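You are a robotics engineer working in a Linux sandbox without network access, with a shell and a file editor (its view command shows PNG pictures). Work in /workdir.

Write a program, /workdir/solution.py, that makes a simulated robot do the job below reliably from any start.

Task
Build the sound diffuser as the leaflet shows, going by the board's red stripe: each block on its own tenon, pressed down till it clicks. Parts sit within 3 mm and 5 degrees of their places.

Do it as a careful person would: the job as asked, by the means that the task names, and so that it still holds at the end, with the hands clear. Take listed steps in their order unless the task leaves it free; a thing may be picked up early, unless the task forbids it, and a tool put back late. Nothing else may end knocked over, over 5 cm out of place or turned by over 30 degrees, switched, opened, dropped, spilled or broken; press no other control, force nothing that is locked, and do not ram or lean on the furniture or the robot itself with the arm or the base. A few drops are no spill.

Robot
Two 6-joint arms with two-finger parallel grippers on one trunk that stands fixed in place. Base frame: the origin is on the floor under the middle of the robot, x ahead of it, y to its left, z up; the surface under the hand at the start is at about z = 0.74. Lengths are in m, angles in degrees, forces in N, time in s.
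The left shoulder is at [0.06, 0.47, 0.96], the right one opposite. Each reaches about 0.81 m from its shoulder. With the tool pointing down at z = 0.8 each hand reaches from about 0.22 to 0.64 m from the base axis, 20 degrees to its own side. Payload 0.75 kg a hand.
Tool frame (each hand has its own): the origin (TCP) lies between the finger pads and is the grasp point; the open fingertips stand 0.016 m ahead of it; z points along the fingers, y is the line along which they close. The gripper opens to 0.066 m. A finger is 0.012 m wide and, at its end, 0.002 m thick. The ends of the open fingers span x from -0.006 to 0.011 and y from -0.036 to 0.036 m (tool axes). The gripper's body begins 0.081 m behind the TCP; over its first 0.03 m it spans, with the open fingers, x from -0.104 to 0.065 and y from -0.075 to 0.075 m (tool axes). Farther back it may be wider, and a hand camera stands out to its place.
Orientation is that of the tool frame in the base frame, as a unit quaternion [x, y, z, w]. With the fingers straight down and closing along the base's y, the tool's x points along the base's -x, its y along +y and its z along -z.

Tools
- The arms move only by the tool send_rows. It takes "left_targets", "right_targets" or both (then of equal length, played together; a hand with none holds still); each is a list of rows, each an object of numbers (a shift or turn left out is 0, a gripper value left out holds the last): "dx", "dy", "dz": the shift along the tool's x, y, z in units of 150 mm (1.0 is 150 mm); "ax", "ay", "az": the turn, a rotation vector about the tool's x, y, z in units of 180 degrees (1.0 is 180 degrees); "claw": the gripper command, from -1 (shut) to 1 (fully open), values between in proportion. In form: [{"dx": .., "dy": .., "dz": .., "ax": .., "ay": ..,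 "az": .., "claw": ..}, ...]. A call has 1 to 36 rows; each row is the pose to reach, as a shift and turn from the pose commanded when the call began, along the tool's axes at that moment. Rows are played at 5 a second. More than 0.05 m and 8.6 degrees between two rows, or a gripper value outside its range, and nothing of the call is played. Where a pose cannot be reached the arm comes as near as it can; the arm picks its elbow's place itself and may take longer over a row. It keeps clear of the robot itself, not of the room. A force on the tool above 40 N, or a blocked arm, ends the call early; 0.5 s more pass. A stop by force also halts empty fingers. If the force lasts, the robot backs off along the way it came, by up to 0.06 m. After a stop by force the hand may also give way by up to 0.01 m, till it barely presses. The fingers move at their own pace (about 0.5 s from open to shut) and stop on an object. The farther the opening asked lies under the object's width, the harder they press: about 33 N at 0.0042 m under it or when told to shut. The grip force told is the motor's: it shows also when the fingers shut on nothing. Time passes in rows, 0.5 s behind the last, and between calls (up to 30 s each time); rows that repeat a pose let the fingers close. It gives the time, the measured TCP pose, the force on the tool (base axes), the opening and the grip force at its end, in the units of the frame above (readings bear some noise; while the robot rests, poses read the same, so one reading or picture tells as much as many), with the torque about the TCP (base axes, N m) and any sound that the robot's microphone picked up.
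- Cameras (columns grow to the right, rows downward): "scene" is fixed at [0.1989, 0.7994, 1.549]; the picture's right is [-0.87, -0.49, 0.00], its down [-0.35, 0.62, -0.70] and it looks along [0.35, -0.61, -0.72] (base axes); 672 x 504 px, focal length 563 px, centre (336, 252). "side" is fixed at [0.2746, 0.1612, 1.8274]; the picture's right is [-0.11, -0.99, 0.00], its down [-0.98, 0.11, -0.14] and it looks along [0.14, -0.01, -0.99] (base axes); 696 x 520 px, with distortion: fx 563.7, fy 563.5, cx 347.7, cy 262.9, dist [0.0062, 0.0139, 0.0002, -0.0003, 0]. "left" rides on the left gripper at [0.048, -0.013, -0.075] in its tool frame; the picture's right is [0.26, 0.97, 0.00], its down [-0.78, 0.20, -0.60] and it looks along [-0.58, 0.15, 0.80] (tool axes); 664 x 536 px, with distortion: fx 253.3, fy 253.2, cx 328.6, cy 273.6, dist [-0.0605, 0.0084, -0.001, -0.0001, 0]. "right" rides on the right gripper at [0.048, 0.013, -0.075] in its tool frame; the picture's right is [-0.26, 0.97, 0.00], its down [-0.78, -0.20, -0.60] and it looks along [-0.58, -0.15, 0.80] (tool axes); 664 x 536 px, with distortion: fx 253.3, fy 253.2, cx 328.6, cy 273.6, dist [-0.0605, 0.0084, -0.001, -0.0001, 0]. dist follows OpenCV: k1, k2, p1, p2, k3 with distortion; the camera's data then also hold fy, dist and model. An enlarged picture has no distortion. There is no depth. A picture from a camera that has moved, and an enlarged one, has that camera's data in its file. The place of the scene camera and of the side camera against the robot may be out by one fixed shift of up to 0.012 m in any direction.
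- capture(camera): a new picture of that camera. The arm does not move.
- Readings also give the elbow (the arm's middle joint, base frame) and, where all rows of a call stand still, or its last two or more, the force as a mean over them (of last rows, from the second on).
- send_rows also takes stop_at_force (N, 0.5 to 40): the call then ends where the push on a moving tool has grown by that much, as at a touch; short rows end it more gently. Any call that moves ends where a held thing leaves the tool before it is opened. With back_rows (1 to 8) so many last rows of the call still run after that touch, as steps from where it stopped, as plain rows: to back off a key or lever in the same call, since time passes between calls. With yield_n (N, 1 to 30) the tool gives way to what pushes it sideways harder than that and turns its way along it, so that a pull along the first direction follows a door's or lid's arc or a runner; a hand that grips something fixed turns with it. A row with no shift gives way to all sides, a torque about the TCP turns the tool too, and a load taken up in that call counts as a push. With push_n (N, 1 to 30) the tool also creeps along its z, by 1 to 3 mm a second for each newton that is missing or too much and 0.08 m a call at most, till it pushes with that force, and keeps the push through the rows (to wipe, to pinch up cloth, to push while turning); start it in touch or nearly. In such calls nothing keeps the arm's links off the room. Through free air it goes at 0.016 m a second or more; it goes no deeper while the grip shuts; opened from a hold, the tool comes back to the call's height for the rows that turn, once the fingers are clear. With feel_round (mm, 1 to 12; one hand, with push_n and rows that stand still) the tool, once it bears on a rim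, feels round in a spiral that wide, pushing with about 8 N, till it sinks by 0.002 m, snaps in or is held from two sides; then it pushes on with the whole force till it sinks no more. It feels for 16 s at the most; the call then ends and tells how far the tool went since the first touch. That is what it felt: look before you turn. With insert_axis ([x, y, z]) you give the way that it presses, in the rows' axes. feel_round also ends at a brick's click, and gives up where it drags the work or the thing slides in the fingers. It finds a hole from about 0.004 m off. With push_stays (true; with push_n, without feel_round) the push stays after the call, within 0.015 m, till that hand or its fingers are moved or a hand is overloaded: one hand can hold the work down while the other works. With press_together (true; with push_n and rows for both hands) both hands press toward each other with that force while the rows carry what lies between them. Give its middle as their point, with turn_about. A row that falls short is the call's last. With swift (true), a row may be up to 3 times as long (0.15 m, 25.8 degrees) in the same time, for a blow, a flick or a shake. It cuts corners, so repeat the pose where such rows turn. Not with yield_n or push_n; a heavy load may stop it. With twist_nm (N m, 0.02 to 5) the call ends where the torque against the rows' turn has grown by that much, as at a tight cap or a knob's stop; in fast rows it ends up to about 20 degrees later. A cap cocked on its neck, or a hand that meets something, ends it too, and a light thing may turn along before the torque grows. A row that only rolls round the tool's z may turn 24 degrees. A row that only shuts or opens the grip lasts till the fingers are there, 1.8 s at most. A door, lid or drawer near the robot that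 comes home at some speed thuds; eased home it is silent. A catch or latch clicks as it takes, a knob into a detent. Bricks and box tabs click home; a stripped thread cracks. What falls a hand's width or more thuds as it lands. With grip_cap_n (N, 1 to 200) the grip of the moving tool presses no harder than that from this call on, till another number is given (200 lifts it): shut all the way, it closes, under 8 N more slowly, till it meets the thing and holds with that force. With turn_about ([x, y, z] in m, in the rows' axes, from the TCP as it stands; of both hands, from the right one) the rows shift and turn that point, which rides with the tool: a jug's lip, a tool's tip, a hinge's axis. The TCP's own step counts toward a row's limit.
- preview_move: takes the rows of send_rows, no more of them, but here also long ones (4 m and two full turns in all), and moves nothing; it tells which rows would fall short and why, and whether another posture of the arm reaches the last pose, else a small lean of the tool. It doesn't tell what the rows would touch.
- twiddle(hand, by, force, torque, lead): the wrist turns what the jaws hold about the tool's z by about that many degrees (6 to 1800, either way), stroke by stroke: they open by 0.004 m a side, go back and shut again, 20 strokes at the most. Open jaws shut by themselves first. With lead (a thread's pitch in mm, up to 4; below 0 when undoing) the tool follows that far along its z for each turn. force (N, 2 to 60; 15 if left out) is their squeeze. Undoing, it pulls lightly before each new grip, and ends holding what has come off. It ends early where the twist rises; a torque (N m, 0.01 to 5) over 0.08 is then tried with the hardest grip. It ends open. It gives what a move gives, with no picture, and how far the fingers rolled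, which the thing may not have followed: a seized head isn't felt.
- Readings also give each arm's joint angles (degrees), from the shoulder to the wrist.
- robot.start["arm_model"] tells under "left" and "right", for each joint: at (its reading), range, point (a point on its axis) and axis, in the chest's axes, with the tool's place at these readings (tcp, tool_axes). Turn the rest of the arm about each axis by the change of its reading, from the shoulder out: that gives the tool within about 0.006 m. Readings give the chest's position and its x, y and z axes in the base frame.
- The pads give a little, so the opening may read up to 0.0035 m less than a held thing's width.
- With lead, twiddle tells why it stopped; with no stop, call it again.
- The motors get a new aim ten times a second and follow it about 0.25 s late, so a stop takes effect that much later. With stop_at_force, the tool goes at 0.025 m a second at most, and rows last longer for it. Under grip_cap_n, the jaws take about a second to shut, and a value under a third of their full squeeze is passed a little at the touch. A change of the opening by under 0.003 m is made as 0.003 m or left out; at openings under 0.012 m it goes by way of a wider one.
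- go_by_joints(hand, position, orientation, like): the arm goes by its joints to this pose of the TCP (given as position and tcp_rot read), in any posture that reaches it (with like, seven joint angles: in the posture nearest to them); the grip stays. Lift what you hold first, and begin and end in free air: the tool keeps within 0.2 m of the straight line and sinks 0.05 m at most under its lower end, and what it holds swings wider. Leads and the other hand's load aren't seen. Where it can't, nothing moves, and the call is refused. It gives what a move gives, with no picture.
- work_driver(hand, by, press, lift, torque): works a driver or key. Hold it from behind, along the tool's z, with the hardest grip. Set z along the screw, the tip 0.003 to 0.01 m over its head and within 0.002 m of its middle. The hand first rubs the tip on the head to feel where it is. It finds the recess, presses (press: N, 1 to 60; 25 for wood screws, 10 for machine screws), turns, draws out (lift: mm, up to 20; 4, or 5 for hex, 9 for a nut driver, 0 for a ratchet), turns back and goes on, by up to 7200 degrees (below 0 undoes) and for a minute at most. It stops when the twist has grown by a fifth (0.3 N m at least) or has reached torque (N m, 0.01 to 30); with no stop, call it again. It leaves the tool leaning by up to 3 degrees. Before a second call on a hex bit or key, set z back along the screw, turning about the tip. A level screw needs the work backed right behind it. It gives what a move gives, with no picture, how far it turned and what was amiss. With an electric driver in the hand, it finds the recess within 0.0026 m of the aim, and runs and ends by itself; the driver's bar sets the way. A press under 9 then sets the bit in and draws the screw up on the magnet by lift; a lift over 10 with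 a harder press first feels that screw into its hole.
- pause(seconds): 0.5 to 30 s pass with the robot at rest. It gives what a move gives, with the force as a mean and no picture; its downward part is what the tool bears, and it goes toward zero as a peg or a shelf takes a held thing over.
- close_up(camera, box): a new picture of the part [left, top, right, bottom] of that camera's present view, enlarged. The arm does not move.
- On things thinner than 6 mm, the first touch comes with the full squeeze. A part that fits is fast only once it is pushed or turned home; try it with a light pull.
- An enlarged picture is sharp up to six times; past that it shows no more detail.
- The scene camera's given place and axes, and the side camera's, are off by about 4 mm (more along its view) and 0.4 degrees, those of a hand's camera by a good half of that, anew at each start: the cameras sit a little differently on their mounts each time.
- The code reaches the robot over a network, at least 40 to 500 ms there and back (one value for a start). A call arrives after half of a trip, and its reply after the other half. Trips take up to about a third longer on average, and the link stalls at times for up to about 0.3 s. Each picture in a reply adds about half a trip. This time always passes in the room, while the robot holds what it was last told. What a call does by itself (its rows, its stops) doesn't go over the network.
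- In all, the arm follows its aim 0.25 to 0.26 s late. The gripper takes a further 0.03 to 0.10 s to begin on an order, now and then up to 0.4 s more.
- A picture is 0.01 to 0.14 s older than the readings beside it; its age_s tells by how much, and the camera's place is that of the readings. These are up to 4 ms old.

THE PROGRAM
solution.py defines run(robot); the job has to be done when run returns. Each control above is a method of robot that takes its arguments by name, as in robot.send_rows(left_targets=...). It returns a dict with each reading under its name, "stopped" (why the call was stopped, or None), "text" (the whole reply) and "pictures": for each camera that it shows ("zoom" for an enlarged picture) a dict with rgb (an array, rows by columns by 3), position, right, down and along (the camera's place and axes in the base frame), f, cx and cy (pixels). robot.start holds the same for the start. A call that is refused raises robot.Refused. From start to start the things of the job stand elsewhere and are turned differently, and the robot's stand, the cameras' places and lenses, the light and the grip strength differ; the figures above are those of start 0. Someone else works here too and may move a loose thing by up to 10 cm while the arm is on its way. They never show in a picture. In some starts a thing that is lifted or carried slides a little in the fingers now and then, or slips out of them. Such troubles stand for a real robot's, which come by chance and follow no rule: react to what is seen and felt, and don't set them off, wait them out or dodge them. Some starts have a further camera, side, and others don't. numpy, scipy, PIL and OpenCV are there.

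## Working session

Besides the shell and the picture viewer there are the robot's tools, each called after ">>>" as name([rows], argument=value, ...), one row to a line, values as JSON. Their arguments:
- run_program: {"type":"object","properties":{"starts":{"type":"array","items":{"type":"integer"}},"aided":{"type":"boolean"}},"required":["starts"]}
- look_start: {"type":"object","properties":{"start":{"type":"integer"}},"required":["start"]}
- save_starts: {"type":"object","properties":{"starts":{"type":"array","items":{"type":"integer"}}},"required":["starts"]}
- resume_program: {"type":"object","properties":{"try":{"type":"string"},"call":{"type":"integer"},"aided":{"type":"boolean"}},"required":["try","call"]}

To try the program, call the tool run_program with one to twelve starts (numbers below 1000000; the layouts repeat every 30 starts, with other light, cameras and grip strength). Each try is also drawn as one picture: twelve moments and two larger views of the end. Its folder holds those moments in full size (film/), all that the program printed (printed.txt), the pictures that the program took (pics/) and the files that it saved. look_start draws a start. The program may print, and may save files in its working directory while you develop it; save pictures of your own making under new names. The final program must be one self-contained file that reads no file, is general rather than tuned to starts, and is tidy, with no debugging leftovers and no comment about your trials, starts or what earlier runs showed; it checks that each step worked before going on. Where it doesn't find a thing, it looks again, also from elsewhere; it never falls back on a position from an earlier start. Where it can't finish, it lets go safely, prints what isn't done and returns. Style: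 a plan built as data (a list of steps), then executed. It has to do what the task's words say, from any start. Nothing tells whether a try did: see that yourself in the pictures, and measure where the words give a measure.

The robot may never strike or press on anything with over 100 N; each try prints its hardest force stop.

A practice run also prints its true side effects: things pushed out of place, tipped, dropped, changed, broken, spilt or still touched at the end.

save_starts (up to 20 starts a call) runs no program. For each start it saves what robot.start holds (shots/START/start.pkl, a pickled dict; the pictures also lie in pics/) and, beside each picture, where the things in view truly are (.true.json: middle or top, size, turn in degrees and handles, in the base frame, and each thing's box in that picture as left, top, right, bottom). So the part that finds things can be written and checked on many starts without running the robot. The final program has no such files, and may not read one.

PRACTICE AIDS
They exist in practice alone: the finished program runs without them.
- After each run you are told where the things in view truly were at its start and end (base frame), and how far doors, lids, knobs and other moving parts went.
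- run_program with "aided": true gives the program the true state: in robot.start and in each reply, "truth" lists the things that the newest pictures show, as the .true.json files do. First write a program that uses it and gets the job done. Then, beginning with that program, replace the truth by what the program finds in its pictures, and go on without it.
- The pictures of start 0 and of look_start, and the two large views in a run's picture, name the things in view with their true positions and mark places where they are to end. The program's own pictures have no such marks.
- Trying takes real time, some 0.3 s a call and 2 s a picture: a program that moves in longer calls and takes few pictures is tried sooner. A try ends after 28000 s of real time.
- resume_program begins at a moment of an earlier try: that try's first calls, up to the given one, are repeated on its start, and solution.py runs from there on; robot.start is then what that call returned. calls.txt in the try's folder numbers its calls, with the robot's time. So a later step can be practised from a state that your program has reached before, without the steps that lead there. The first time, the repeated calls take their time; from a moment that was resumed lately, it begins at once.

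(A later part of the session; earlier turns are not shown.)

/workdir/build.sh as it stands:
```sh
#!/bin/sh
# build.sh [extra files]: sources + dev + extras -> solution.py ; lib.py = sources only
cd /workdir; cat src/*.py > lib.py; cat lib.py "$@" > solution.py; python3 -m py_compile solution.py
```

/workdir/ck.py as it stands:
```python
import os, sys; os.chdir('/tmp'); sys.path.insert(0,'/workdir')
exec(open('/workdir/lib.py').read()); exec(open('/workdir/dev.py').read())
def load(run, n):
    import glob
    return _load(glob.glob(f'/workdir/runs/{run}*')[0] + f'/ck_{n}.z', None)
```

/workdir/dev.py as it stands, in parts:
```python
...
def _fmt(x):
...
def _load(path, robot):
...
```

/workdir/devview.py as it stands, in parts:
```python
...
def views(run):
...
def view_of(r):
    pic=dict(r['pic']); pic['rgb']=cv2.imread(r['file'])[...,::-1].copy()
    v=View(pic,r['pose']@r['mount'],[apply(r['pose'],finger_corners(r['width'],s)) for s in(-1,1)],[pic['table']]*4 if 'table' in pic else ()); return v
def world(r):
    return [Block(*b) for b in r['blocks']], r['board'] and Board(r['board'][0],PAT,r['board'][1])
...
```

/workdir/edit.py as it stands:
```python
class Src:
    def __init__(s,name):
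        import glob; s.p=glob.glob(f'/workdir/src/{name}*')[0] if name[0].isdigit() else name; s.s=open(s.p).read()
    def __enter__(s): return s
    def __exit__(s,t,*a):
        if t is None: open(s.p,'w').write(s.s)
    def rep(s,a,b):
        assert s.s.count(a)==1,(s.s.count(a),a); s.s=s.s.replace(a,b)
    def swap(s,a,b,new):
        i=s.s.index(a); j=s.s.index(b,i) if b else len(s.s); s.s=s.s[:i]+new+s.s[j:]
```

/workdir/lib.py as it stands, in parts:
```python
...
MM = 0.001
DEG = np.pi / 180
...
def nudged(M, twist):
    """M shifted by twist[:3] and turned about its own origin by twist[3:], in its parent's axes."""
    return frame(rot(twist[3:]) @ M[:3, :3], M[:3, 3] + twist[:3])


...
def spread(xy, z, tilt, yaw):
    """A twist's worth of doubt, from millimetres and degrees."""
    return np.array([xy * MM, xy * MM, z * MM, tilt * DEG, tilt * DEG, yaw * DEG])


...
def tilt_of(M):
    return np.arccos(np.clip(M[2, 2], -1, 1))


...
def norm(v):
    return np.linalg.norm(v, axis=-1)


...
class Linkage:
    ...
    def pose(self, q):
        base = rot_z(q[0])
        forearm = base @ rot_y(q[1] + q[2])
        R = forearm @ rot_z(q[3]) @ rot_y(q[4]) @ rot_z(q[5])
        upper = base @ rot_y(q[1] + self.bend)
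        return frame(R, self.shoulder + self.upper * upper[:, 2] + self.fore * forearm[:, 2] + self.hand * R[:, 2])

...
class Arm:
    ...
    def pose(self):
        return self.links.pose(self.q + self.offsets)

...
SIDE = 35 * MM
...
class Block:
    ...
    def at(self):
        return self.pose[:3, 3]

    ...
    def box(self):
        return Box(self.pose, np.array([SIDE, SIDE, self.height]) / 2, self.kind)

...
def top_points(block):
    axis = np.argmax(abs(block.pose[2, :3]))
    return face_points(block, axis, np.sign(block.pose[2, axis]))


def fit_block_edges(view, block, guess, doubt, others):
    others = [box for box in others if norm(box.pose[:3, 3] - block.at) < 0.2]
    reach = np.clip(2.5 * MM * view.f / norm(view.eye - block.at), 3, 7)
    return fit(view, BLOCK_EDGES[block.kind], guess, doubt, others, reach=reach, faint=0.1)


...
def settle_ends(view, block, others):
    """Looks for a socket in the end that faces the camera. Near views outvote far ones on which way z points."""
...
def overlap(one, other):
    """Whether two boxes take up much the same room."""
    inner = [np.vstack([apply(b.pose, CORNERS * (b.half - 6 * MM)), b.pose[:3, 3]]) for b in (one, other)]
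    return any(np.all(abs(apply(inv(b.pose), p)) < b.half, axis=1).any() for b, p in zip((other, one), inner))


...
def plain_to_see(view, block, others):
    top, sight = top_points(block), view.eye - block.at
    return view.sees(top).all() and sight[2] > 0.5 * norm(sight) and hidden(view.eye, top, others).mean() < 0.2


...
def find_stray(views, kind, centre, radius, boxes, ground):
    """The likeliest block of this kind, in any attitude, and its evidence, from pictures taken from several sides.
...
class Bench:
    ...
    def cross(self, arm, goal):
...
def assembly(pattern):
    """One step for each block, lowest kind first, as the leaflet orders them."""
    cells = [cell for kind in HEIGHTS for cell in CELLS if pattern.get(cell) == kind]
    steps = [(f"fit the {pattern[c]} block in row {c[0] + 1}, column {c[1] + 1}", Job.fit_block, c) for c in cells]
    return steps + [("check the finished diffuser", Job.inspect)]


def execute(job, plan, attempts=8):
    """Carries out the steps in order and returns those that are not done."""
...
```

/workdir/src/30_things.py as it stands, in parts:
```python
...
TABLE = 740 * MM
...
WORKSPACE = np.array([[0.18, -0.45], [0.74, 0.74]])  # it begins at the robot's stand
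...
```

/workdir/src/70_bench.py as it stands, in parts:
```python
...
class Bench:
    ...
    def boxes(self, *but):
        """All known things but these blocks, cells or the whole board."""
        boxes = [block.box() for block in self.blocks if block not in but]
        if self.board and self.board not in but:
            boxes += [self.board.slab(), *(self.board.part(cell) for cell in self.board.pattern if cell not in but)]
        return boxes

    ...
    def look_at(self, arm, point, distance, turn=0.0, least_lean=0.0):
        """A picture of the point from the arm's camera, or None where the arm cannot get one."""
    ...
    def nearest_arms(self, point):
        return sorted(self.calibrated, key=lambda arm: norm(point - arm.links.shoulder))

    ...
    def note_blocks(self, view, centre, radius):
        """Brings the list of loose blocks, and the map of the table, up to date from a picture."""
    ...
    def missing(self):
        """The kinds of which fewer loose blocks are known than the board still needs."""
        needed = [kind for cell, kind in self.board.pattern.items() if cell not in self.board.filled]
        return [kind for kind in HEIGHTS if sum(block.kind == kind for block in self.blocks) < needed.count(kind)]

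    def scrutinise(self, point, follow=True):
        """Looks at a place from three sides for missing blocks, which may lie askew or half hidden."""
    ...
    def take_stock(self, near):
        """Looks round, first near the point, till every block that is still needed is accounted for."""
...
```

```bash
cd /workdir; cat > t34.py <<'E'
import sys, glob
sys.path.insert(0,'/workdir')
from devview import views, view_of, world
exec(open('/workdir/ck.py').read())
run=sys.argv[1]; V=views(run); at=np.array([float(a) for a in sys.argv[2].split(',')])
for n,r in V.items():
    bs,board=world(r)
    for b in bs:
        if b.kind=='cream' and norm(b.at[:2]-at)<0.03 and abs(b.pose[2,2])<.7:
            v=view_of(r); others=[o.box() for o in bs if o is not b]
            if not plain_to_see(v,b,others): continue
            g=b.pose; res=[]
            f0=fit_block_edges(v,b,g,spread(4,1.5,.4,5),others)
            for name,ang,top,lift in (('now',15,0,4),('top15',15,1,2),('top20',20,1,3)):
                best=None
                for axis, sign in itertools.product(np.argsort(abs(g[2, :3]))[:2], (-1, 1)):
                    turn=ang*DEG*sign*g[:3,axis]
                    f=fit_block_edges(v,b,nudged(g,np.r_[top*np.cross((0,0,top_points(b)[:,2].mean()-b.at[2]),turn)+(0,0,lift*MM),turn]),spread(4,3,5,5),others)
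                    if best is None or f.support>best.support: best=f
                res.append(f"{name} {best.support:.2f} t{tilt_of(best.pose)/DEG:.0f}")
            print(n,_fmt(b),'dist %.2f'%norm(v.eye-b.at),'flat %.2f'%f0.support,res)
E
python3 t34.py 038_start184 0.425,0.325; python3 t34.py 038_start186 0.427,0.445
```

```text
179 Block(kind='cream', pose=array([[ 0.  , -1.  ,  0.01,  0.43],
       [ 0.  ,  0.01,  1.  ,  0.34],
       [-1.  , -0.  ,  0.  ,  0.76],
       [ 0.  ,  0.  ,  0.  ,  1.  ]]), ends_known=0.0, merit=np.float64(0.7320158372486636)) dist 0.37 flat 0.31 ['now 0.46 t97', 'top15 0.52 t112', 'top20 0.52 t112']
184 Block(kind='cream', pose=array([[ 0.  , -1.  ,  0.01,  0.43],
       [ 0.  ,  0.01,  1.  ,  0.34],
       [-1.  ,  0.  , -0.  ,  0.76],
       [ 0.  ,  0.  ,  0.  ,  1.  ]]), ends_known=0.0, merit=np.float64(0.375569808576376)) dist 0.17 flat 0.45 ['now 0.64 t104', 'top15 0.52 t108', 'top20 0.59 t115']
186 Block(kind='cream', pose=array([[ 0.  , -1.  ,  0.01,  0.43],
       [ 0.  ,  0.01,  1.  ,  0.34],
       [-1.  ,  0.  , -0.  ,  0.76],
       [ 0.  ,  0.  ,  0.  ,  1.  ]]), ends_known=0.0, merit=np.float64(0.3427367861424081)) dist 0.13 flat 0.40 ['now 0.47 t111', 'top15 0.52 t93', 'top20 0.50 t96']
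238 Block(kind='cream', pose=array([[ 0.  , -1.  ,  0.01,  0.43],
       [ 0.  ,  0.01,  1.  ,  0.34],
       [-1.  ,  0.  , -0.  ,  0.76],
       [ 0.  ,  0.  ,  0.  ,  1.  ]]), ends_known=0.0, merit=np.float64(0.3427367861424081)) dist 0.22 flat 0.27 ['now 0.44 t105', 'top15 0.46 t112', 'top20 0.70 t114']
428 Block(kind='cream', pose=array([[ 0.  , -0.99, -0.11,  0.42],
       [-0.  , -0.11,  0.99,  0.33],
       [-1.  , -0.  , -0.  ,  0.76],
       [ 0.  ,  0.  ,  0.  ,  1.  ]]), ends_known=0.0, merit=np.float64(0.6744470879179973)) dist 0.36 flat 0.34 ['now 0.43 t106', 'top15 0.55 t109', 'top20 0.54 t111']
430 Block(kind='cream', pose=array([[ 0.  , -0.99, -0.11,  0.42],
       [ 0.  , -0.11,  0.99,  0.33],
       [-1.  , -0.  , -0.  ,  0.76],
       [ 0.  ,  0.  ,  0.  ,  1.  ]]), ends_known=0.0, merit=np.float64(0.37775764314861726)) dist 0.22 flat 0.38 ['now 0.64 t103', 'top15 0.84 t112', 'top20 0.83 t112']
496 Block(kind='cream', pose=array([[ 0.  , -0.99, -0.11,  0.42],
       [-0.  , -0.11,  0.99,  0.33],
       [-1.  ,  0.  , -0.  ,  0.76],
       [ 0.  ,  0.  ,  0.  ,  1.  ]]), ends_known=0.0, merit=np.float64(0.7275906606375986)) dist 0.36 flat 0.28 ['now 0.34 t101', 'top15 0.48 t110', 'top20 0.48 t113']
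498 Block(kind='cream', pose=array([[ 0.  , -0.99, -0.11,  0.42],
       [-0.  , -0.11,  0.99,  0.33],
       [-1.  , -0.  ,  0.  ,  0.76],
       [ 0.  ,  0.  ,  0.  ,  1.  ]]), ends_known=0.0, merit=np.float64(0.3637953303187993)) dist 0.22 flat 0.37 ['now 0.62 t106', 'top15 0.85 t112', 'top20 0.84 t113']
545 Block(kind='cream', pose=array([[ 0.  , -0.99, -0.1 ,  0.42],
       [-0.  , -0.1 ,  0.99,  0.33],
       [-1.  , -0.  , -0.  ,  0.76],
       [ 0.  ,  0.  ,  0.  ,  1.  ]]), ends_known=0.0, merit=np.float64(0.6115254066725558)) dist 0.36 flat 0.31 ['now 0.36 t101', 'top15 0.46 t109', 'top20 0.47 t112']
547 Block(kind='cream', pose=array([[ 0.  , -0.99, -0.1 ,  0.42],
       [-0.  , -0.1 ,  0.99,  0.33],
       [-1.  , -0.  , -0.  ,  0.76],
       [ 0.  ,  0.  ,  0.  ,  1.  ]]), ends_known=0.0, merit=np.float64(0.31061438407504827)) dist 0.22 flat 0.38 ['now 0.59 t101', 'top15 0.84 t112', 'top20 0.84 t112']
594 Block(kind='cream', pose=array([[ 0.  , -0.99, -0.12,  0.42],
       [-0.  , -0.12,  0.99,  0.33],
       [-1.  ,  0.  , -0.  ,  0.76],
       [ 0.  ,  0.  ,  0.  ,  1.  ]]), ends_known=0.0, merit=np.float64(0.7297233061672539)) dist 0.36 flat 0.29 ['now 0.35 t100', 'top15 0.47 t109', 'top20 0.47 t112']
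596 Block(kind='cream', pose=array([[ 0.  , -0.99, -0.12,  0.42],
       [ 0.  , -0.12,  0.99,  0.33],
       [-1.  ,  0.  , -0.  ,  0.76],
       [ 0.  ,  0.  ,  0.  ,  1.  ]]), ends_known=0.0, merit=np.float64(0.36486165308362695)) dist 0.22 flat 0.39 ['now 0.66 t107', 'top15 0.85 t112', 'top20 0.83 t112']
643 Block(kind='cream', pose=array([[ 0.  , -0.99, -0.11,  0.42],
       [-0.  , -0.11,  0.99,  0.33],
       [-1.  , -0.  , -0.  ,  0.76],
       [ 0.  ,  0.  ,  0.  ,  1.  ]]), ends_known=0.0, merit=np.float64(0.6966080959887162)) dist 0.37 flat 0.28 ['now 0.36 t92', 'top15 0.49 t109', 'top20 0.48 t109']
645 Block(kind='cream', pose=array([[ 0.  , -0.99, -0.11,  0.42],
       [ 0.  , -0.11,  0.99,  0.33],
       [-1.  ,  0.  ,  0.  ,  0.76],
       [ 0.  ,  0.  ,  0.  ,  1.  ]]), ends_known=0.0, merit=np.float64(0.3483040479943581)) dist 0.22 flat 0.37 ['now 0.59 t105', 'top15 0.84 t112', 'top20 0.84 t112']
692 Block(kind='cream', pose=array([[ 0.  , -0.99, -0.1 ,  0.42],
       [-0.  , -0.1 ,  0.99,  0.33],
       [-1.  ,  0.  , -0.  ,  0.76],
       [ 0.  ,  0.  ,  0.  ,  1.  ]]), ends_known=0.0, merit=np.float64(0.7115865574309361)) dist 0.36 flat 0.33 ['now 0.39 t101', 'top15 0.53 t109', 'top20 0.51 t112']
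694 Block(kind='cream', pose=array([[ 0.  , -0.99, -0.1 ,  0.42],
       [-0.  , -0.1 ,  0.99,  0.33],
       [-1.  ,  0.  ,  0.  ,  0.76],
       [ 0.  ,  0.  ,  0.  ,  1.  ]]), ends_known=0.0, merit=np.float64(0.38062120827045287)) dist 0.22 flat 0.30 ['now 0.60 t107', 'top15 0.84 t112', 'top20 0.84 t113']
741 Block(kind='cream', pose=array([[ 0.  , -0.99, -0.12,  0.42],
       [-0.  , -0.12,  0.99,  0.33],
       [-1.  ,  0.  , -0.  ,  0.76],
       [ 0.  ,  0.  ,  0.  ,  1.  ]]), ends_known=0.0, merit=np.float64(0.6798175029163707)) dist 0.37 flat 0.31 ['now 0.38 t101', 'top15 0.49 t109', 'top20 0.48 t112']
743 Block(kind='cream', pose=array([[ 0.  , -0.99, -0.12,  0.42],
       [-0.  , -0.12,  0.99,  0.33],
       [-1.  , -0.  , -0.  ,  0.76],
       [ 0.  ,  0.  ,  0.  ,  1.  ]]), ends_known=0.0, merit=np.float64(0.342657336984247)) dist 0.22 flat 0.34 ['now 0.63 t103', 'top15 0.85 t112', 'top20 0.84 t112']
578 Block(kind='cream', pose=array([[-0.  , -0.98,  0.18,  0.43],
       [-0.  ,  0.18,  0.98,  0.45],
       [-1.  , -0.  , -0.  ,  0.76],
       [ 0.  ,  0.  ,  0.  ,  1.  ]]), ends_known=0.0, merit=np.float64(0.4065029021276159)) dist 0.38 flat 0.30 ['now 0.75 t89', 'top15 0.75 t89', 'top20 0.75 t89']
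580 Block(kind='cream', pose=array([[-0.41, -0.91, -0.01,  0.42],
       [ 0.01, -0.02,  1.  ,  0.45],
       [-0.91,  0.41,  0.02,  0.77],
       [ 0.  ,  0.  ,  0.  ,  1.  ]]), ends_known=0.0, merit=np.float64(0.6534175599256643)) dist 0.22 flat 0.78 ['now 0.36 t92', 'top15 0.55 t90', 'top20 0.32 t85']
596 Block(kind='cream', pose=array([[ 0.42, -0.91,  0.02,  0.43],
       [ 0.01, -0.01, -1.  ,  0.44],
       [ 0.91,  0.42,  0.  ,  0.77],
       [ 0.  ,  0.  ,  0.  ,  1.  ]]), ends_known=np.float64(0.5322293098104335), merit=np.float64(0.7119659131122474)) dist 0.38 flat 0.71 ['now 0.74 t92', 'top15 0.73 t91', 'top20 0.64 t91']
598 Block(kind='cream', pose=array([[ 0.42, -0.91,  0.02,  0.42],
       [-0.01, -0.03, -1.  ,  0.44],
       [ 0.91,  0.42, -0.02,  0.77],
       [ 0.  ,  0.  ,  0.  ,  1.  ]]), ends_known=np.float64(0.5322293098104335), merit=np.float64(0.7898156879263029)) dist 0.30 flat 0.80 ['now 0.79 t90', 'top15 0.80 t88', 'top20 0.69 t91']
600 Block(kind='cream', pose=array([[ 0.42, -0.91,  0.02,  0.43],
       [ 0.01, -0.02, -1.  ,  0.44],
       [ 0.91,  0.42, -0.  ,  0.77],
       [ 0.  ,  0.  ,  0.  ,  1.  ]]), ends_known=np.float64(0.5322293098104335), merit=np.float64(0.8949078439631515)) dist 0.38 flat 0.72 ['now 0.74 t92', 'top15 0.74 t91', 'top20 0.63 t91']
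603 Block(kind='cream', pose=array([[ 0.42, -0.91,  0.02,  0.42],
       [-0.01, -0.03, -1.  ,  0.44],
       [ 0.91,  0.42, -0.02,  0.77],
       [ 0.  ,  0.  ,  0.  ,  1.  ]]), ends_known=np.float64(0.5322293098104335), merit=np.float64(0.8842088331705029)) dist 0.15 flat 0.83 ['now 0.33 t69', 'top15 0.53 t98', 'top20 0.34 t71']
605 Block(kind='cream', pose=array([[ 0.42, -0.91, -0.  ,  0.43],
       [-0.02, -0.01, -1.  ,  0.44],
       [ 0.91,  0.42, -0.03,  0.77],
       [ 0.  ,  0.  ,  0.  ,  1.  ]]), ends_known=np.float64(1.6883463764011908), merit=np.float64(0.9421044165852515)) dist 0.12 flat 0.79 ['now 0.73 t91', 'top15 0.52 t84', 'top20 0.41 t78']
```

```bash
cd /workdir; python3 - <<'E'
from edit import Src
with Src('55') as f:
    f.rep('''            for twist in (np.r_[6 * MM * way, 0, 0, 0], np.r_[0, 0, 4 * MM, 15 * DEG * way]):
''','''            about_top = np.r_[np.cross((0, 0, SIDE / 2), 20 * DEG * way) + (0, 0, 3 * MM), 20 * DEG * way]
            for twist in (np.r_[6 * MM * way, 0, 0, 0], np.r_[0, 0, 4 * MM, 15 * DEG * way], about_top):
''')
E
cat > old/exp_resume3.py <<'E'

# ==== experiment: go on from a checkpoint
def experiment(robot):
    job = _load('/workdir/runs/038_start184/ck_357.z', robot)
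    plan = [s for s in assembly(job.pattern) if len(s) > 2 and s[2] not in job.board.filled][:1]
    print(execute(job, plan, 8))
E
tail -n +120 dev.py; ./build.sh dev.py old/exp_resume3.py; sed -n 355,360p runs/038_start184/calls.txt | cut -c1-150
```

```text
Job.fit_block = _fit_block
_run = run
def run(robot):
    t = time.time()
    try: globals().get('experiment', _run)(_Robot(robot))
    except Exception: log(traceback.format_exc()); raise
    finally: log('END', _S['n'], 'calls', _S['clock'], 's; real', round(time.time() - t), 'cpu', round(time.process_time()))
355 600.0 s send_rows
356 601.4 s send_rows
357 602.7 s send_rows
358 604.4 s send_rows
359 606.7 s send_rows
360 606.9 s capture
```

>>> resume_program(try="038_start184", call=357)

```text
start 184: the program ran to its end; ended at 902 s after 156 calls; force stops 0; side effects: none; picture: runs/040_start184/film.png
truly, at the start (base frame, m): diffuser board middle [0.511, 0.171, 0.756], turned -90.0 degrees; low block middle [0.442, 0.506, 0.756], turned -85.0 degrees; low block middle [0.455, -0.016, 0.756], turned -88.0 degrees; low block middle [0.449, 0.432, 0.756], turned -85.0 degrees; low block middle [0.442, -0.107, 0.756], turned 91.0 degrees; low block middle [0.455, 0.361, 0.756], turned -85.0 degrees; short block middle [0.389, -0.14, 0.757], turned 112.0 degrees; short block middle [0.509, 0.511, 0.768], turned -85.0 degrees; short block middle [0.522, -0.015, 0.768], turned -88.0 degrees; short block middle [0.515, 0.44, 0.768], turned -85.0 degrees; medium block middle [0.524, -0.084, 0.78], turned -88.0 degrees; medium block middle [0.522, 0.368, 0.78], turned -85.0 degrees; medium block middle [0.527, -0.157, 0.78], turned -88.0 degrees; medium block middle [0.576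, 0.516, 0.78], turned -85.0 degrees; medium block middle [0.589, -0.013, 0.78], turned -88.0 degrees; tall block middle [0.582, 0.446, 0.792], turned -85.0 degrees
truly, at the end (base frame, m): diffuser board middle [0.336, 0.187, 0.756], turned -90.0 degrees; low block middle [0.416, 0.114, 0.774], turned 90.0 degrees; low block middle [0.305, 0.15, 0.774], turned -90.0 degrees; low block middle [0.268, 0.187, 0.774], turned 1.0 degrees; low block middle [0.378, 0.262, 0.774], turned -180.0 degrees; low block middle [0.341, 0.224, 0.774], turned -180.0 degrees; short block middle [0.389, -0.14, 0.757], turned 112.0 degrees; short block middle [0.509, 0.511, 0.768], turned -85.0 degrees; short block middle [0.522, -0.015, 0.768], turned -88.0 degrees; short block middle [0.514, 0.44, 0.768], turned -85.0 degrees; medium block middle [0.524, -0.084, 0.78], turned -88.0 degrees; medium block middle [0.526, 0.227, 0.776], turned -120.0 degrees; medium block middle [0.527, -0.157, 0.78], turned -88.0 degrees; medium block middle [0.575, 0.516, 0.78], turned -85.0 degrees; medium block middle [0.589, -0.013, 0.78], turned -88.0 degrees; tall block middle [0.581, 0.446, 0.792], turned -85.0 degrees
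fit the cream block in row 5, column 3: no cream block is in sight
fit the cream block in row 5, column 3: no cream block is in sight
fit the cream block in row 5, column 3: no cream block is in sight
fit the cream block in row 5, column 3: no cream block is in sight
[]
```

```bash
cd /workdir; grep -v "^ *move\|find_blocks -> ()" runs/040_start184/log.txt | cut -c1-220 | sed -n 1,170p
```

```text
 fit_block((4, 2)) #357 t0
  !! fit_block no cream block is in sight
 recover() #357 t0
  check_board() #358 t604
    follow_board -> <Fit [[334.8, 188.5, 762.1] y-89.2 t0.2] sup0.81 seen1720> 
    note_blocks -> v360 cream0 teal4 orange5 black5 
  take_stock([0.299, 0.15, 0.834]) #360 t607
    note_blocks -> v362 cream0 teal4 orange5 black5 
   scrutinise([0.299, 0.15, 0.77]) #362 t609
     note_blocks -> v364 cream0 teal4 orange5 black5 
     note_blocks -> v366 cream0 teal4 orange5 black5 
     note_blocks -> v368 cream0 teal4 orange5 black5 
     find_stray -> (<cream [0.425, 0.326, 0.76] tilt109 m0.52 e0.0>, 0.2187) cpu6.4
    scrutinise([0.425, 0.326, 0.76], False) #368 t622
       find_blocks -> (<cream [0.423, 0.329, 0.76] tilt90 m0.43 e0.0>) 
      note_blocks -> v370 cream1 teal4 orange5 black5 
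  clear_board() #370 t634
  draw_board() #370 t634
   check_board() #370 t634
     follow_board -> <Fit [[334.9, 188.3, 761.9] y-89.2 t0.2] sup0.80 seen1731> 
     note_blocks -> v372 cream0 teal4 orange5 black5 
 fit_block((4, 2)) #372 t637
  !! fit_block no cream block is in sight
 recover() #372 t637
  check_board() #373 t640
    follow_board -> <Fit [[334.8, 188.1, 762.0] y-89.3 t0.1] sup0.81 seen1720> 
    note_blocks -> v375 cream0 teal4 orange5 black5 
  take_stock([0.333, 0.208, 1.008]) #375 t641
    note_blocks -> v377 cream0 teal4 orange5 black5 
   scrutinise([0.333, 0.208, 0.77]) #377 t644
     note_blocks -> v379 cream0 teal4 orange5 black5 
     note_blocks -> v381 cream0 teal4 orange5 black5 
     note_blocks -> v383 cream0 teal4 orange5 black5 
     find_stray -> (<cream [0.425, 0.332, 0.756] tilt88 m0.41 e0.0>, 0.2499) cpu5.7
    scrutinise([0.425, 0.332, 0.756], False) #383 t657
       find_blocks -> (<cream [0.424, 0.322, 0.756] tilt0 m0.42 e0.0>) 
      note_blocks -> v385 cream1 teal4 orange5 black5 
  clear_board() #385 t667
  draw_board() #385 t667
   check_board() #385 t667
     follow_board -> <Fit [[334.7, 188.3, 762.1] y-89.2 t0.1] sup0.81 seen1729> 
     note_blocks -> v387 cream0 teal4 orange5 black5 
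 fit_block((4, 2)) #387 t670
  !! fit_block no cream block is in sight
 recover() #387 t670
  check_board() #388 t673
    follow_board -> <Fit [[335.1, 188.2, 762.0] y-89.3 t0.2] sup0.81 seen1738> 
    note_blocks -> v390 cream0 teal4 orange5 black5 
  take_stock([0.329, 0.208, 1.008]) #390 t674
    note_blocks -> v392 cream0 teal4 orange5 black5 
   scrutinise([0.329, 0.208, 0.77]) #392 t676
     note_blocks -> v394 cream0 teal4 orange5 black5 
     note_blocks -> v396 cream0 teal4 orange5 black5 
     note_blocks -> v398 cream0 teal4 orange5 black5 
     find_stray -> (<cream [0.423, 0.325, 0.764] tilt6 m0.37 e0.0>, -0.0001218) cpu6.7
   scrutinise([0.335, 0.188, 0.762]) #398 t690
     note_blocks -> v400 cream0 teal4 orange5 black5 
     note_blocks -> v402 cream0 teal4 orange5 black5 
     note_blocks -> v404 cream0 teal4 orange5 black5 
     find_stray -> (<cream [0.421, 0.327, 0.764] tilt93 m0.36 e0.0>, 0.2196) cpu6.0
    scrutinise([0.421, 0.327, 0.764], False) #404 t712
      note_blocks -> v406 cream0 teal4 orange5 black5 
      note_blocks -> v408 cream0 teal4 orange5 black5 
       find_blocks -> (<cream [0.419, 0.33, 0.762] tilt90 m0.63 e0.0>) 
      note_blocks -> v410 cream1 teal4 orange5 black5 
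  clear_board() #410 t734
  draw_board() #410 t734
   check_board() #410 t734
     follow_board -> <Fit [[334.9, 188.4, 762.0] y-89.3 t0.2] sup0.81 seen1719> 
     note_blocks -> v412 cream1 teal4 orange5 black5 
 fit_block((4, 2)) #412 t738
  peer_at_ends(<cream [0.419, 0.33, 0.762] tilt90 m0.35 e0.0>) #412 t738
    note_blocks -> v414 cream1 teal4 orange5 black5 
    note_blocks -> v416 cream1 teal4 orange5 black5 
    note_blocks -> v418 cream1 teal4 orange5 black5 
    note_blocks -> v420 cream1 teal4 orange5 black5 
    note_blocks -> v422 cream0 teal4 orange5 black5 
  make_room((<cream [0.42, 0.328, 0.77] tilt113 m0.27 e0.0>)) #422 t760
    plan_move -> (<G left skew0 cost0.0>, [[520.0, 230.0, 776.0] y-30.0 t0.0]) 
   pick(<orange [0.512, 0.37, 0.78] tilt0 m1.00 e1.8>, <G left skew0 cost0.0>) #422 t760
     note_blocks -> v425 cream0 teal4 orange5 black5 
    pick -> True 
   put_down(left, [[520.0, 230.0, 776.0] y-30.0 t0.0]) #431 t774
     gauge -> [[2.0, 0.3, 37.4] y-179.8 t179.6] before0.00 sup0.83 fits241 
   make_room -> True 
  !! fit_block no cream block is in sight
 recover() #437 t782
  check_board() #438 t783
    follow_board -> <Fit [[334.8, 188.3, 762.2] y-89.3 t0.2] sup0.81 seen1729> 
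    note_blocks -> v442 cream0 teal4 orange5 black5 
  take_stock([0.522, 0.228, 0.843]) #442 t787
    note_blocks -> v444 cream0 teal4 orange5 black5 
   scrutinise([0.522, 0.228, 0.77]) #444 t790
     note_blocks -> v446 cream0 teal4 orange5 black5 
     note_blocks -> v448 cream0 teal4 orange5 black5 
     note_blocks -> v450 cream0 teal4 orange5 black5 
     find_stray -> (<cream [0.421, 0.326, 0.762] tilt110 m0.60 e0.0>, 0.2538) cpu6.1
  clear_board() #450 t803
  draw_board() #450 t803
   check_board() #450 t803
     follow_board -> <Fit [[334.9, 188.2, 762.1] y-89.3 t0.2] sup0.81 seen1728> 
     note_blocks -> v452 cream1 teal4 orange5 black5 
 fit_block((4, 2)) #452 t813
    plan_move -> (<G left skew0 cost7.9>, [[280.0, -50.0, 752.0] y-135.0 t0.0]) 
   plan_move -> (<G left skew0 cost0.3>, [[300.0, 350.0, 757.5] y0.0 t90.0]) cpu1.9
  pick(<cream [0.421, 0.326, 0.762] tilt110 m0.45 e0.5>, <G left skew0 cost0.3>) #452 t813
    note_blocks -> v455 cream1 teal4 orange5 black5 
   pick -> True 
  put_down(left, [[300.0, 350.0, 757.5] y0.0 t90.0]) #461 t827
    gauge -> [[2.3, 0.4, 16.7] y-177.7 t80.0] before0.00 sup0.81 fits61 
   plan_move -> (<G left skew0 cost7.9>, [[280.0, -50.0, 752.0] y-135.0 t0.0]) 
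  pick(<cream [0.3, 0.35, 0.758] tilt90 m0.81 e0.5>, <G left skew0 cost7.9>) #467 t835
    note_blocks -> v470 cream1 teal4 orange5 black5 
   pick -> True 
  put_down(left, [[280.0, -50.0, 752.0] y-135.0 t0.0]) #476 t850
    gauge -> [[-4.6, 0.4, 16.2] y-179.5 t136.1] before0.00 sup0.85 fits1 
  pick(<cream [0.28, -0.05, 0.752] tilt0 m0.85 e0.5>, <G left skew0 cost0.6>) #482 t863
    note_blocks -> v486 cream1 teal4 orange5 black5 
   pick -> True 
  seat_block((4, 2)) #492 t877
   pass_edge(left, (4, 2), [[0.0, 0.0, 0.0] y-90.0 t0.0], 0.024, True) #493 t879
      gauge -> [[1.8, 0.5, 13.8] y-90.0 t175.6] before0.00 sup0.73 fits27 
      follow_board -> <Fit [[336.4, 189.0, 761.3] y-89.2 t0.2] sup0.76 seen1484> 
     sight_seat -> ([[262.0, 187.3, 787.4] y90.8 t175.6], [  1.59   1.63 -45.04   0.37   0.02   0.  ]) 
      gauge -> [[1.8, 0.5, 13.8] y-90.0 t175.6] before0.72 sup0.72 fits1 
      follow_board -> <Fit [[336.1, 188.9, 761.2] y-89.2 t0.3] sup0.75 seen1456> 
     sight_seat -> ([[261.7, 187.2, 787.4] y90.8 t175.6], [ -0.14  -0.31 -35.21   0.19   0.06  -0.04]) 
    pass_edge -> [[261.7, 187.2, 787.4] y90.8 t175.6] 
   pass_edge(left, (4, 2), [[0.0, 0.0, 0.0] y-90.0 t0.0], 0.011, False) #498 t884
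      gauge -> [[1.8, 0.5, 13.8] y-90.0 t175.6] before0.76 sup0.77 fits1 
      follow_board -> <Fit [[336.0, 189.0, 761.1] y-89.2 t0.3] sup0.73 seen1415> 
     sight_seat -> ([[261.7, 187.2, 787.3] y90.8 t175.7], [ -0.6    0.2  -19.46   0.27   0.16  -0.15]) 
    pass_edge -> [[261.7, 187.2, 787.3] y90.8 t175.7] 
     gauge -> [[1.8, 0.5, 13.8] y-90.0 t175.6] before0.77 sup0.78 fits1 
     follow_board -> <Fit [[336.7, 188.8, 761.2] y-89.2 t0.2] sup0.73 seen1271> 
    sight_seat -> ([[262.3, 187.0, 787.3] y90.8 t175.6], [-0.17  0.42 -0.84 -0.2  -0.05 -0.25]) 
  press_home((4, 2)) #505 t892
   bear 8 F [-2.0, 4.0, 14.0] z 801.6
   bear 12 F [-1.0, 2.0, 15.0] z 801.5
   HEARD snap #511
   bear 16 F [4.0, -8.0, 22.0] z 800.3
 END 513 calls 901.6 s; real 193 cpu 67
```

```bash
cd /workdir; python3 - <<'E'
from edit import Src
with Src('70') as f:
    f.swap('''        point, views = np.array([*np.clip(point[:2], *WORKSPACE), TABLE + 60 * MM]), []''','''    def take_stock(''','''        point, views, known = np.array([*np.clip(point[:2], *WORKSPACE), TABLE + 60 * MM]), [], list(self.blocks)
        for arm, turn in itertools.product(self.nearest_arms(point), (0, 80 * DEG, -80 * DEG)):
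            view = self.look_at(arm, point, 0.3, turn) if len(views) < 3 else None
            if view:
                views.append(view)
                self.note_blocks(view, point, 0.24)
        unsure = [block for block in self.blocks if block not in known and block.merit < 0.7]
        self.blocks = [block for block in self.blocks if block not in unsure]
        for kind in self.missing() if len(views) > 1 else []:
            stray, worth = find_stray(views, kind, point, 0.18, self.boxes(), self.ground)
            if stray.merit > 0.6 and worth > 0.05:
                for view in views:
                    settle_ends(view, stray, self.boxes())
                self.blocks.append(stray)
            elif follow and worth > 0.2:
                self.scrutinise(stray.at, False)
        self.blocks += [block for block in unsure if not any(overlap(block.box(), other.box()) for other in self.blocks)]

''')
E
sed -n '/def scrutinise/,$p' src/70_bench.py; sed -n '/^class Block/,/^class Board/p' src/30_things.py; ./build.sh dev.py old/exp_resume3.py
```

```text
    def scrutinise(self, point, follow=True):
        """Looks at a place from three sides for missing blocks, which may lie askew or half hidden."""
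        point, views, known = np.array([*np.clip(point[:2], *WORKSPACE), TABLE + 60 * MM]), [], list(self.blocks)
        for arm, turn in itertools.product(self.nearest_arms(point), (0, 80 * DEG, -80 * DEG)):
            view = self.look_at(arm, point, 0.3, turn) if len(views) < 3 else None
            if view:
                views.append(view)
                self.note_blocks(view, point, 0.24)
        unsure = [block for block in self.blocks if block not in known and block.merit < 0.7]
        self.blocks = [block for block in self.blocks if block not in unsure]
        for kind in self.missing() if len(views) > 1 else []:
            stray, worth = find_stray(views, kind, point, 0.18, self.boxes(), self.ground)
            if stray.merit > 0.6 and worth > 0.05:
                for view in views:
                    settle_ends(view, stray, self.boxes())
                self.blocks.append(stray)
            elif follow and worth > 0.2:
                self.scrutinise(stray.at, False)
        self.blocks += [block for block in unsure if not any(overlap(block.box(), other.box()) for other in self.blocks)]

    def take_stock(self, near):
        """Looks round, first near the point, till every block that is still needed is accounted for."""
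        near = np.array([*np.clip(near[:2], *WORKSPACE), TABLE + 30 * MM])
        lookouts = sorted(LOOKOUTS, key=lambda point: norm(point - near))
        likely = [near, self.board.pose[:3, 3]]
        rounds = [(self.survey, [near]), (self.scrutinise, likely), (self.survey_askance, lookouts), (self.scrutinise, lookouts)]
        for look, points in rounds:
            for point in points:
                look(point)
                if not self.missing():
                    return
class Block:
    """Its pose is that of its middle, with z pointing from the socket end to the plain end."""

    kind: str
    pose: np.ndarray
    ends_known: float = 0.0  # the weight of the views that tell the socket end from the plain one
    merit: float = 1.0  # how well the picture that last showed it bore it out

    @property
    def height(self):
        return HEIGHTS[self.kind]

    @property
    def at(self):
        return self.pose[:3, 3]

    @property
    def upright(self):
        return tilt_of(self.pose) < 20 * DEG

    def box(self):
        return Box(self.pose, np.array([SIDE, SIDE, self.height]) / 2, self.kind)

    def placed(self, pose):
        return Block(self.kind, pose, self.ends_known, self.merit)


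@dataclass(eq=False)
class Board:
```

>>> resume_program(try="038_start184", call=357)

```text
start 184: the program ran to its end; ended at 907 s after 140 calls; force stops 0; side effects: none; picture: runs/041_start184/film.png
truly, at the start (base frame, m): diffuser board middle [0.511, 0.171, 0.756], turned -90.0 degrees; low block middle [0.442, 0.506, 0.756], turned -85.0 degrees; low block middle [0.455, -0.016, 0.756], turned -88.0 degrees; low block middle [0.449, 0.432, 0.756], turned -85.0 degrees; low block middle [0.442, -0.107, 0.756], turned 91.0 degrees; low block middle [0.455, 0.361, 0.756], turned -85.0 degrees; short block middle [0.389, -0.14, 0.757], turned 112.0 degrees; short block middle [0.509, 0.511, 0.768], turned -85.0 degrees; short block middle [0.522, -0.015, 0.768], turned -88.0 degrees; short block middle [0.515, 0.44, 0.768], turned -85.0 degrees; medium block middle [0.524, -0.084, 0.78], turned -88.0 degrees; medium block middle [0.522, 0.368, 0.78], turned -85.0 degrees; medium block middle [0.527, -0.157, 0.78], turned -88.0 degrees; medium block middle [0.576, 0.516, 0.78], turned -85.0 degrees; medium block middle [0.589, -0.013, 0.78], turned -88.0 degrees; tall block middle [0.582, 0.446, 0.792], turned -85.0 degrees
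truly, at the end (base frame, m): diffuser board middle [0.336, 0.187, 0.756], turned -90.0 degrees; low block middle [0.416, 0.114, 0.774], turned 90.0 degrees; low block middle [0.305, 0.15, 0.774], turned -90.0 degrees; low block middle [0.268, 0.187, 0.774], turned 0.0 degrees; low block middle [0.378, 0.262, 0.774], turned -180.0 degrees; low block middle [0.341, 0.224, 0.774], turned -180.0 degrees; short block middle [0.389, -0.14, 0.757], turned 112.0 degrees; short block middle [0.508, 0.511, 0.768], turned -85.0 degrees; short block middle [0.522, -0.015, 0.768], turned -88.0 degrees; short block middle [0.514, 0.44, 0.768], turned -85.0 degrees; medium block middle [0.524, -0.084, 0.78], turned -88.0 degrees; medium block middle [0.52, 0.368, 0.78], turned -85.0 degrees; medium block middle [0.527, -0.157, 0.78], turned -88.0 degrees; medium block middle [0.575, 0.516, 0.78], turned -85.0 degrees; medium block middle [0.589, -0.013, 0.78], turned -88.0 degrees; tall block middle [0.581, 0.446, 0.792], turned -85.0 degrees
fit the cream block in row 5, column 3: no cream block is in sight
[]
```

```bash
cd /workdir; grep -v "^ *move\|find_blocks -> ()" runs/041_start184/log.txt | cut -c1-220 | sed -n 1,95p
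```

```text
 fit_block((4, 2)) #357 t0
  !! fit_block no cream block is in sight
 recover() #357 t0
  check_board() #358 t604
    follow_board -> <Fit [[334.8, 188.4, 762.0] y-89.3 t0.2] sup0.81 seen1720> 
    note_blocks -> v360 cream0 teal4 orange5 black5 
  take_stock([0.299, 0.15, 0.834]) #360 t607
    note_blocks -> v362 cream0 teal4 orange5 black5 
   scrutinise([0.299, 0.15, 0.77]) #362 t609
     note_blocks -> v364 cream0 teal4 orange5 black5 
     note_blocks -> v366 cream0 teal4 orange5 black5 
     note_blocks -> v368 cream0 teal4 orange5 black5 
     find_stray -> (<cream [0.424, 0.325, 0.762] tilt109 m0.52 e0.0>, 0.193) cpu6.0
   scrutinise([0.335, 0.188, 0.762]) #368 t622
     note_blocks -> v370 cream0 teal4 orange5 black5 
     note_blocks -> v372 cream0 teal4 orange5 black5 
     note_blocks -> v374 cream0 teal4 orange5 black5 
     find_stray -> (<cream [0.417, 0.325, 0.769] tilt82 m0.27 e0.0>, -0.01148) cpu5.4
    note_blocks -> v376 cream0 teal4 orange5 black5 
    note_blocks -> v378 cream0 teal4 orange5 black5 
    note_blocks -> v380 cream0 teal4 orange5 black5 
    note_blocks -> v382 cream0 teal4 orange5 black5 
    note_blocks -> v387 cream0 teal4 orange5 black5 
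    note_blocks -> v390 cream0 teal4 orange5 black5 
    note_blocks -> v393 cream0 teal4 orange5 black5 
    note_blocks -> v396 cream0 teal4 orange5 black5 
    note_blocks -> v398 cream0 teal4 orange5 black5 
    note_blocks -> v401 cream0 teal4 orange5 black5 
    note_blocks -> v404 cream0 teal4 orange5 black5 
    note_blocks -> v406 cream0 teal4 orange5 black5 
   scrutinise([0.3, 0.08, 0.77]) #406 t725
     note_blocks -> v408 cream0 teal4 orange5 black5 
     note_blocks -> v410 cream0 teal4 orange5 black5 
     note_blocks -> v412 cream0 teal4 orange5 black5 
     find_stray -> (<cream [0.371, 0.261, 0.778] tilt3 m0.92 e0.0>, -0.3969) cpu5.5
   scrutinise([0.3, 0.33, 0.77]) #412 t742
     note_blocks -> v414 cream0 teal4 orange5 black5 
     note_blocks -> v416 cream0 teal4 orange5 black5 
     note_blocks -> v418 cream0 teal4 orange5 black5 
     find_stray -> (<cream [0.423, 0.326, 0.756] tilt100 m0.51 e0.0>, 0.2488) cpu5.0
    scrutinise([0.423, 0.326, 0.756], False) #418 t762
      note_blocks -> v420 cream0 teal4 orange5 black5 
      note_blocks -> v422 cream0 teal4 orange5 black5 
       find_blocks -> (<cream [0.419, 0.331, 0.762] tilt90 m0.65 e0.0>) 
      note_blocks -> v424 cream1 teal4 orange5 black5 
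      find_stray -> (<cream [0.422, 0.328, 0.763] tilt97 m0.66 e0.0>, 0.2519) cpu6.0
  clear_board() #424 t783
  draw_board() #424 t783
   check_board() #424 t783
     follow_board -> <Fit [[334.9, 188.3, 762.1] y-89.3 t0.2] sup0.81 seen1726> 
     note_blocks -> v426 cream1 teal4 orange5 black5 
 fit_block((4, 2)) #426 t793
  peer_at_ends(<cream [0.422, 0.328, 0.763] tilt97 m0.43 e0.0>) #426 t793
    note_blocks -> v428 cream1 teal4 orange5 black5 
    note_blocks -> v430 cream1 teal4 orange5 black5 
    note_blocks -> v432 cream1 teal4 orange5 black5 
    note_blocks -> v434 cream1 teal4 orange5 black5 
    note_blocks -> v436 cream1 teal4 orange5 black5 
    plan_move -> (<G left skew0 cost7.9>, [[520.0, 170.0, 752.0] y-105.0 t0.0]) 
   plan_move -> (<G left skew0 cost0.3>, [[300.0, 350.0, 757.5] y0.0 t90.0]) cpu2.2
  pick(<cream [0.423, 0.321, 0.769] tilt111 m0.60 e0.9>, <G left skew0 cost0.3>) #436 t816
    note_blocks -> v439 cream1 teal4 orange5 black5 
   pick -> True 
  put_down(left, [[300.0, 350.0, 757.5] y0.0 t90.0]) #445 t833
    gauge -> [[6.8, 0.4, 16.5] y-178.5 t79.3] before0.05 sup0.86 fits301 
   plan_move -> (<G left skew0 cost7.9>, [[520.0, 170.0, 752.0] y-105.0 t0.0]) 
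  pick(<cream [0.3, 0.35, 0.758] tilt90 m0.81 e0.9>, <G left skew0 cost7.9>) #451 t841
    note_blocks -> v455 cream1 teal4 orange5 black5 
   pick -> True 
  put_down(left, [[520.0, 170.0, 752.0] y-105.0 t0.0]) #461 t858
    gauge -> [[-5.3, 0.6, 15.6] y-179.6 t136.6] before0.00 sup0.79 fits27 
  pick(<cream [0.52, 0.17, 0.752] tilt0 m0.77 e0.9>, <G left skew0 cost0.2>) #467 t870
    note_blocks -> v471 cream1 teal4 orange5 black5 
   pick -> True 
  seat_block((4, 2)) #477 t883
   pass_edge(left, (4, 2), [[0.0, 0.0, 0.0] y-90.0 t0.0], 0.024, True) #478 t886
      gauge -> [[4.9, 0.5, 16.6] y-90.0 t175.2] before0.00 sup0.73 fits27 
      follow_board -> <Fit [[336.3, 188.9, 761.1] y-89.2 t0.2] sup0.76 seen1502> 
     sight_seat -> ([[262.0, 184.4, 790.3] y90.8 t175.3], [  0.84   1.64 -45.54   0.14   0.03   0.01]) 
      gauge -> [[4.9, 0.5, 16.6] y-90.0 t175.2] before0.74 sup0.75 fits1 
      follow_board -> <Fit [[336.2, 188.7, 761.2] y-89.2 t0.3] sup0.75 seen1435> 
     sight_seat -> ([[261.8, 184.2, 790.4] y90.8 t175.3], [  0.32   1.03 -33.87  -0.     0.01  -0.09]) 
    pass_edge -> [[261.8, 184.2, 790.4] y90.8 t175.3] 
   pass_edge(left, (4, 2), [[0.0, 0.0, 0.0] y-90.0 t0.0], 0.011, False) #483 t891
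      gauge -> [[4.9, 0.5, 16.6] y-90.0 t175.2] before0.78 sup0.79 fits1 
      follow_board -> <Fit [[336.3, 188.9, 761.2] y-89.3 t0.3] sup0.74 seen1438> 
     sight_seat -> ([[262.0, 184.4, 790.4] y90.8 t175.3], [  0.27  -0.04 -19.51  -0.09   0.14  -0.23]) 
    pass_edge -> [[262.0, 184.4, 790.4] y90.8 t175.3] 
     gauge -> [[4.9, 0.5, 16.6] y-90.0 t175.2] before0.75 sup0.75 fits1 
     follow_board -> <Fit [[336.5, 188.9, 761.1] y-89.3 t0.2] sup0.74 seen1264> 
    sight_seat -> ([[262.2, 184.4, 790.3] y90.8 t175.3], [ 0.18 -0.01 -0.88 -0.04 -0.16  0.11]) 
  press_home((4, 2)) #490 t899
   bear 8 F [3.0, -7.0, 15.0] z 801.3
   HEARD snap #495
   bear 12 F [6.0, -7.0, 18.0] z 800.3
```

```bash
cd /workdir; ./build.sh dev.py old/exp_inject.py
```

```text
(no output)
```

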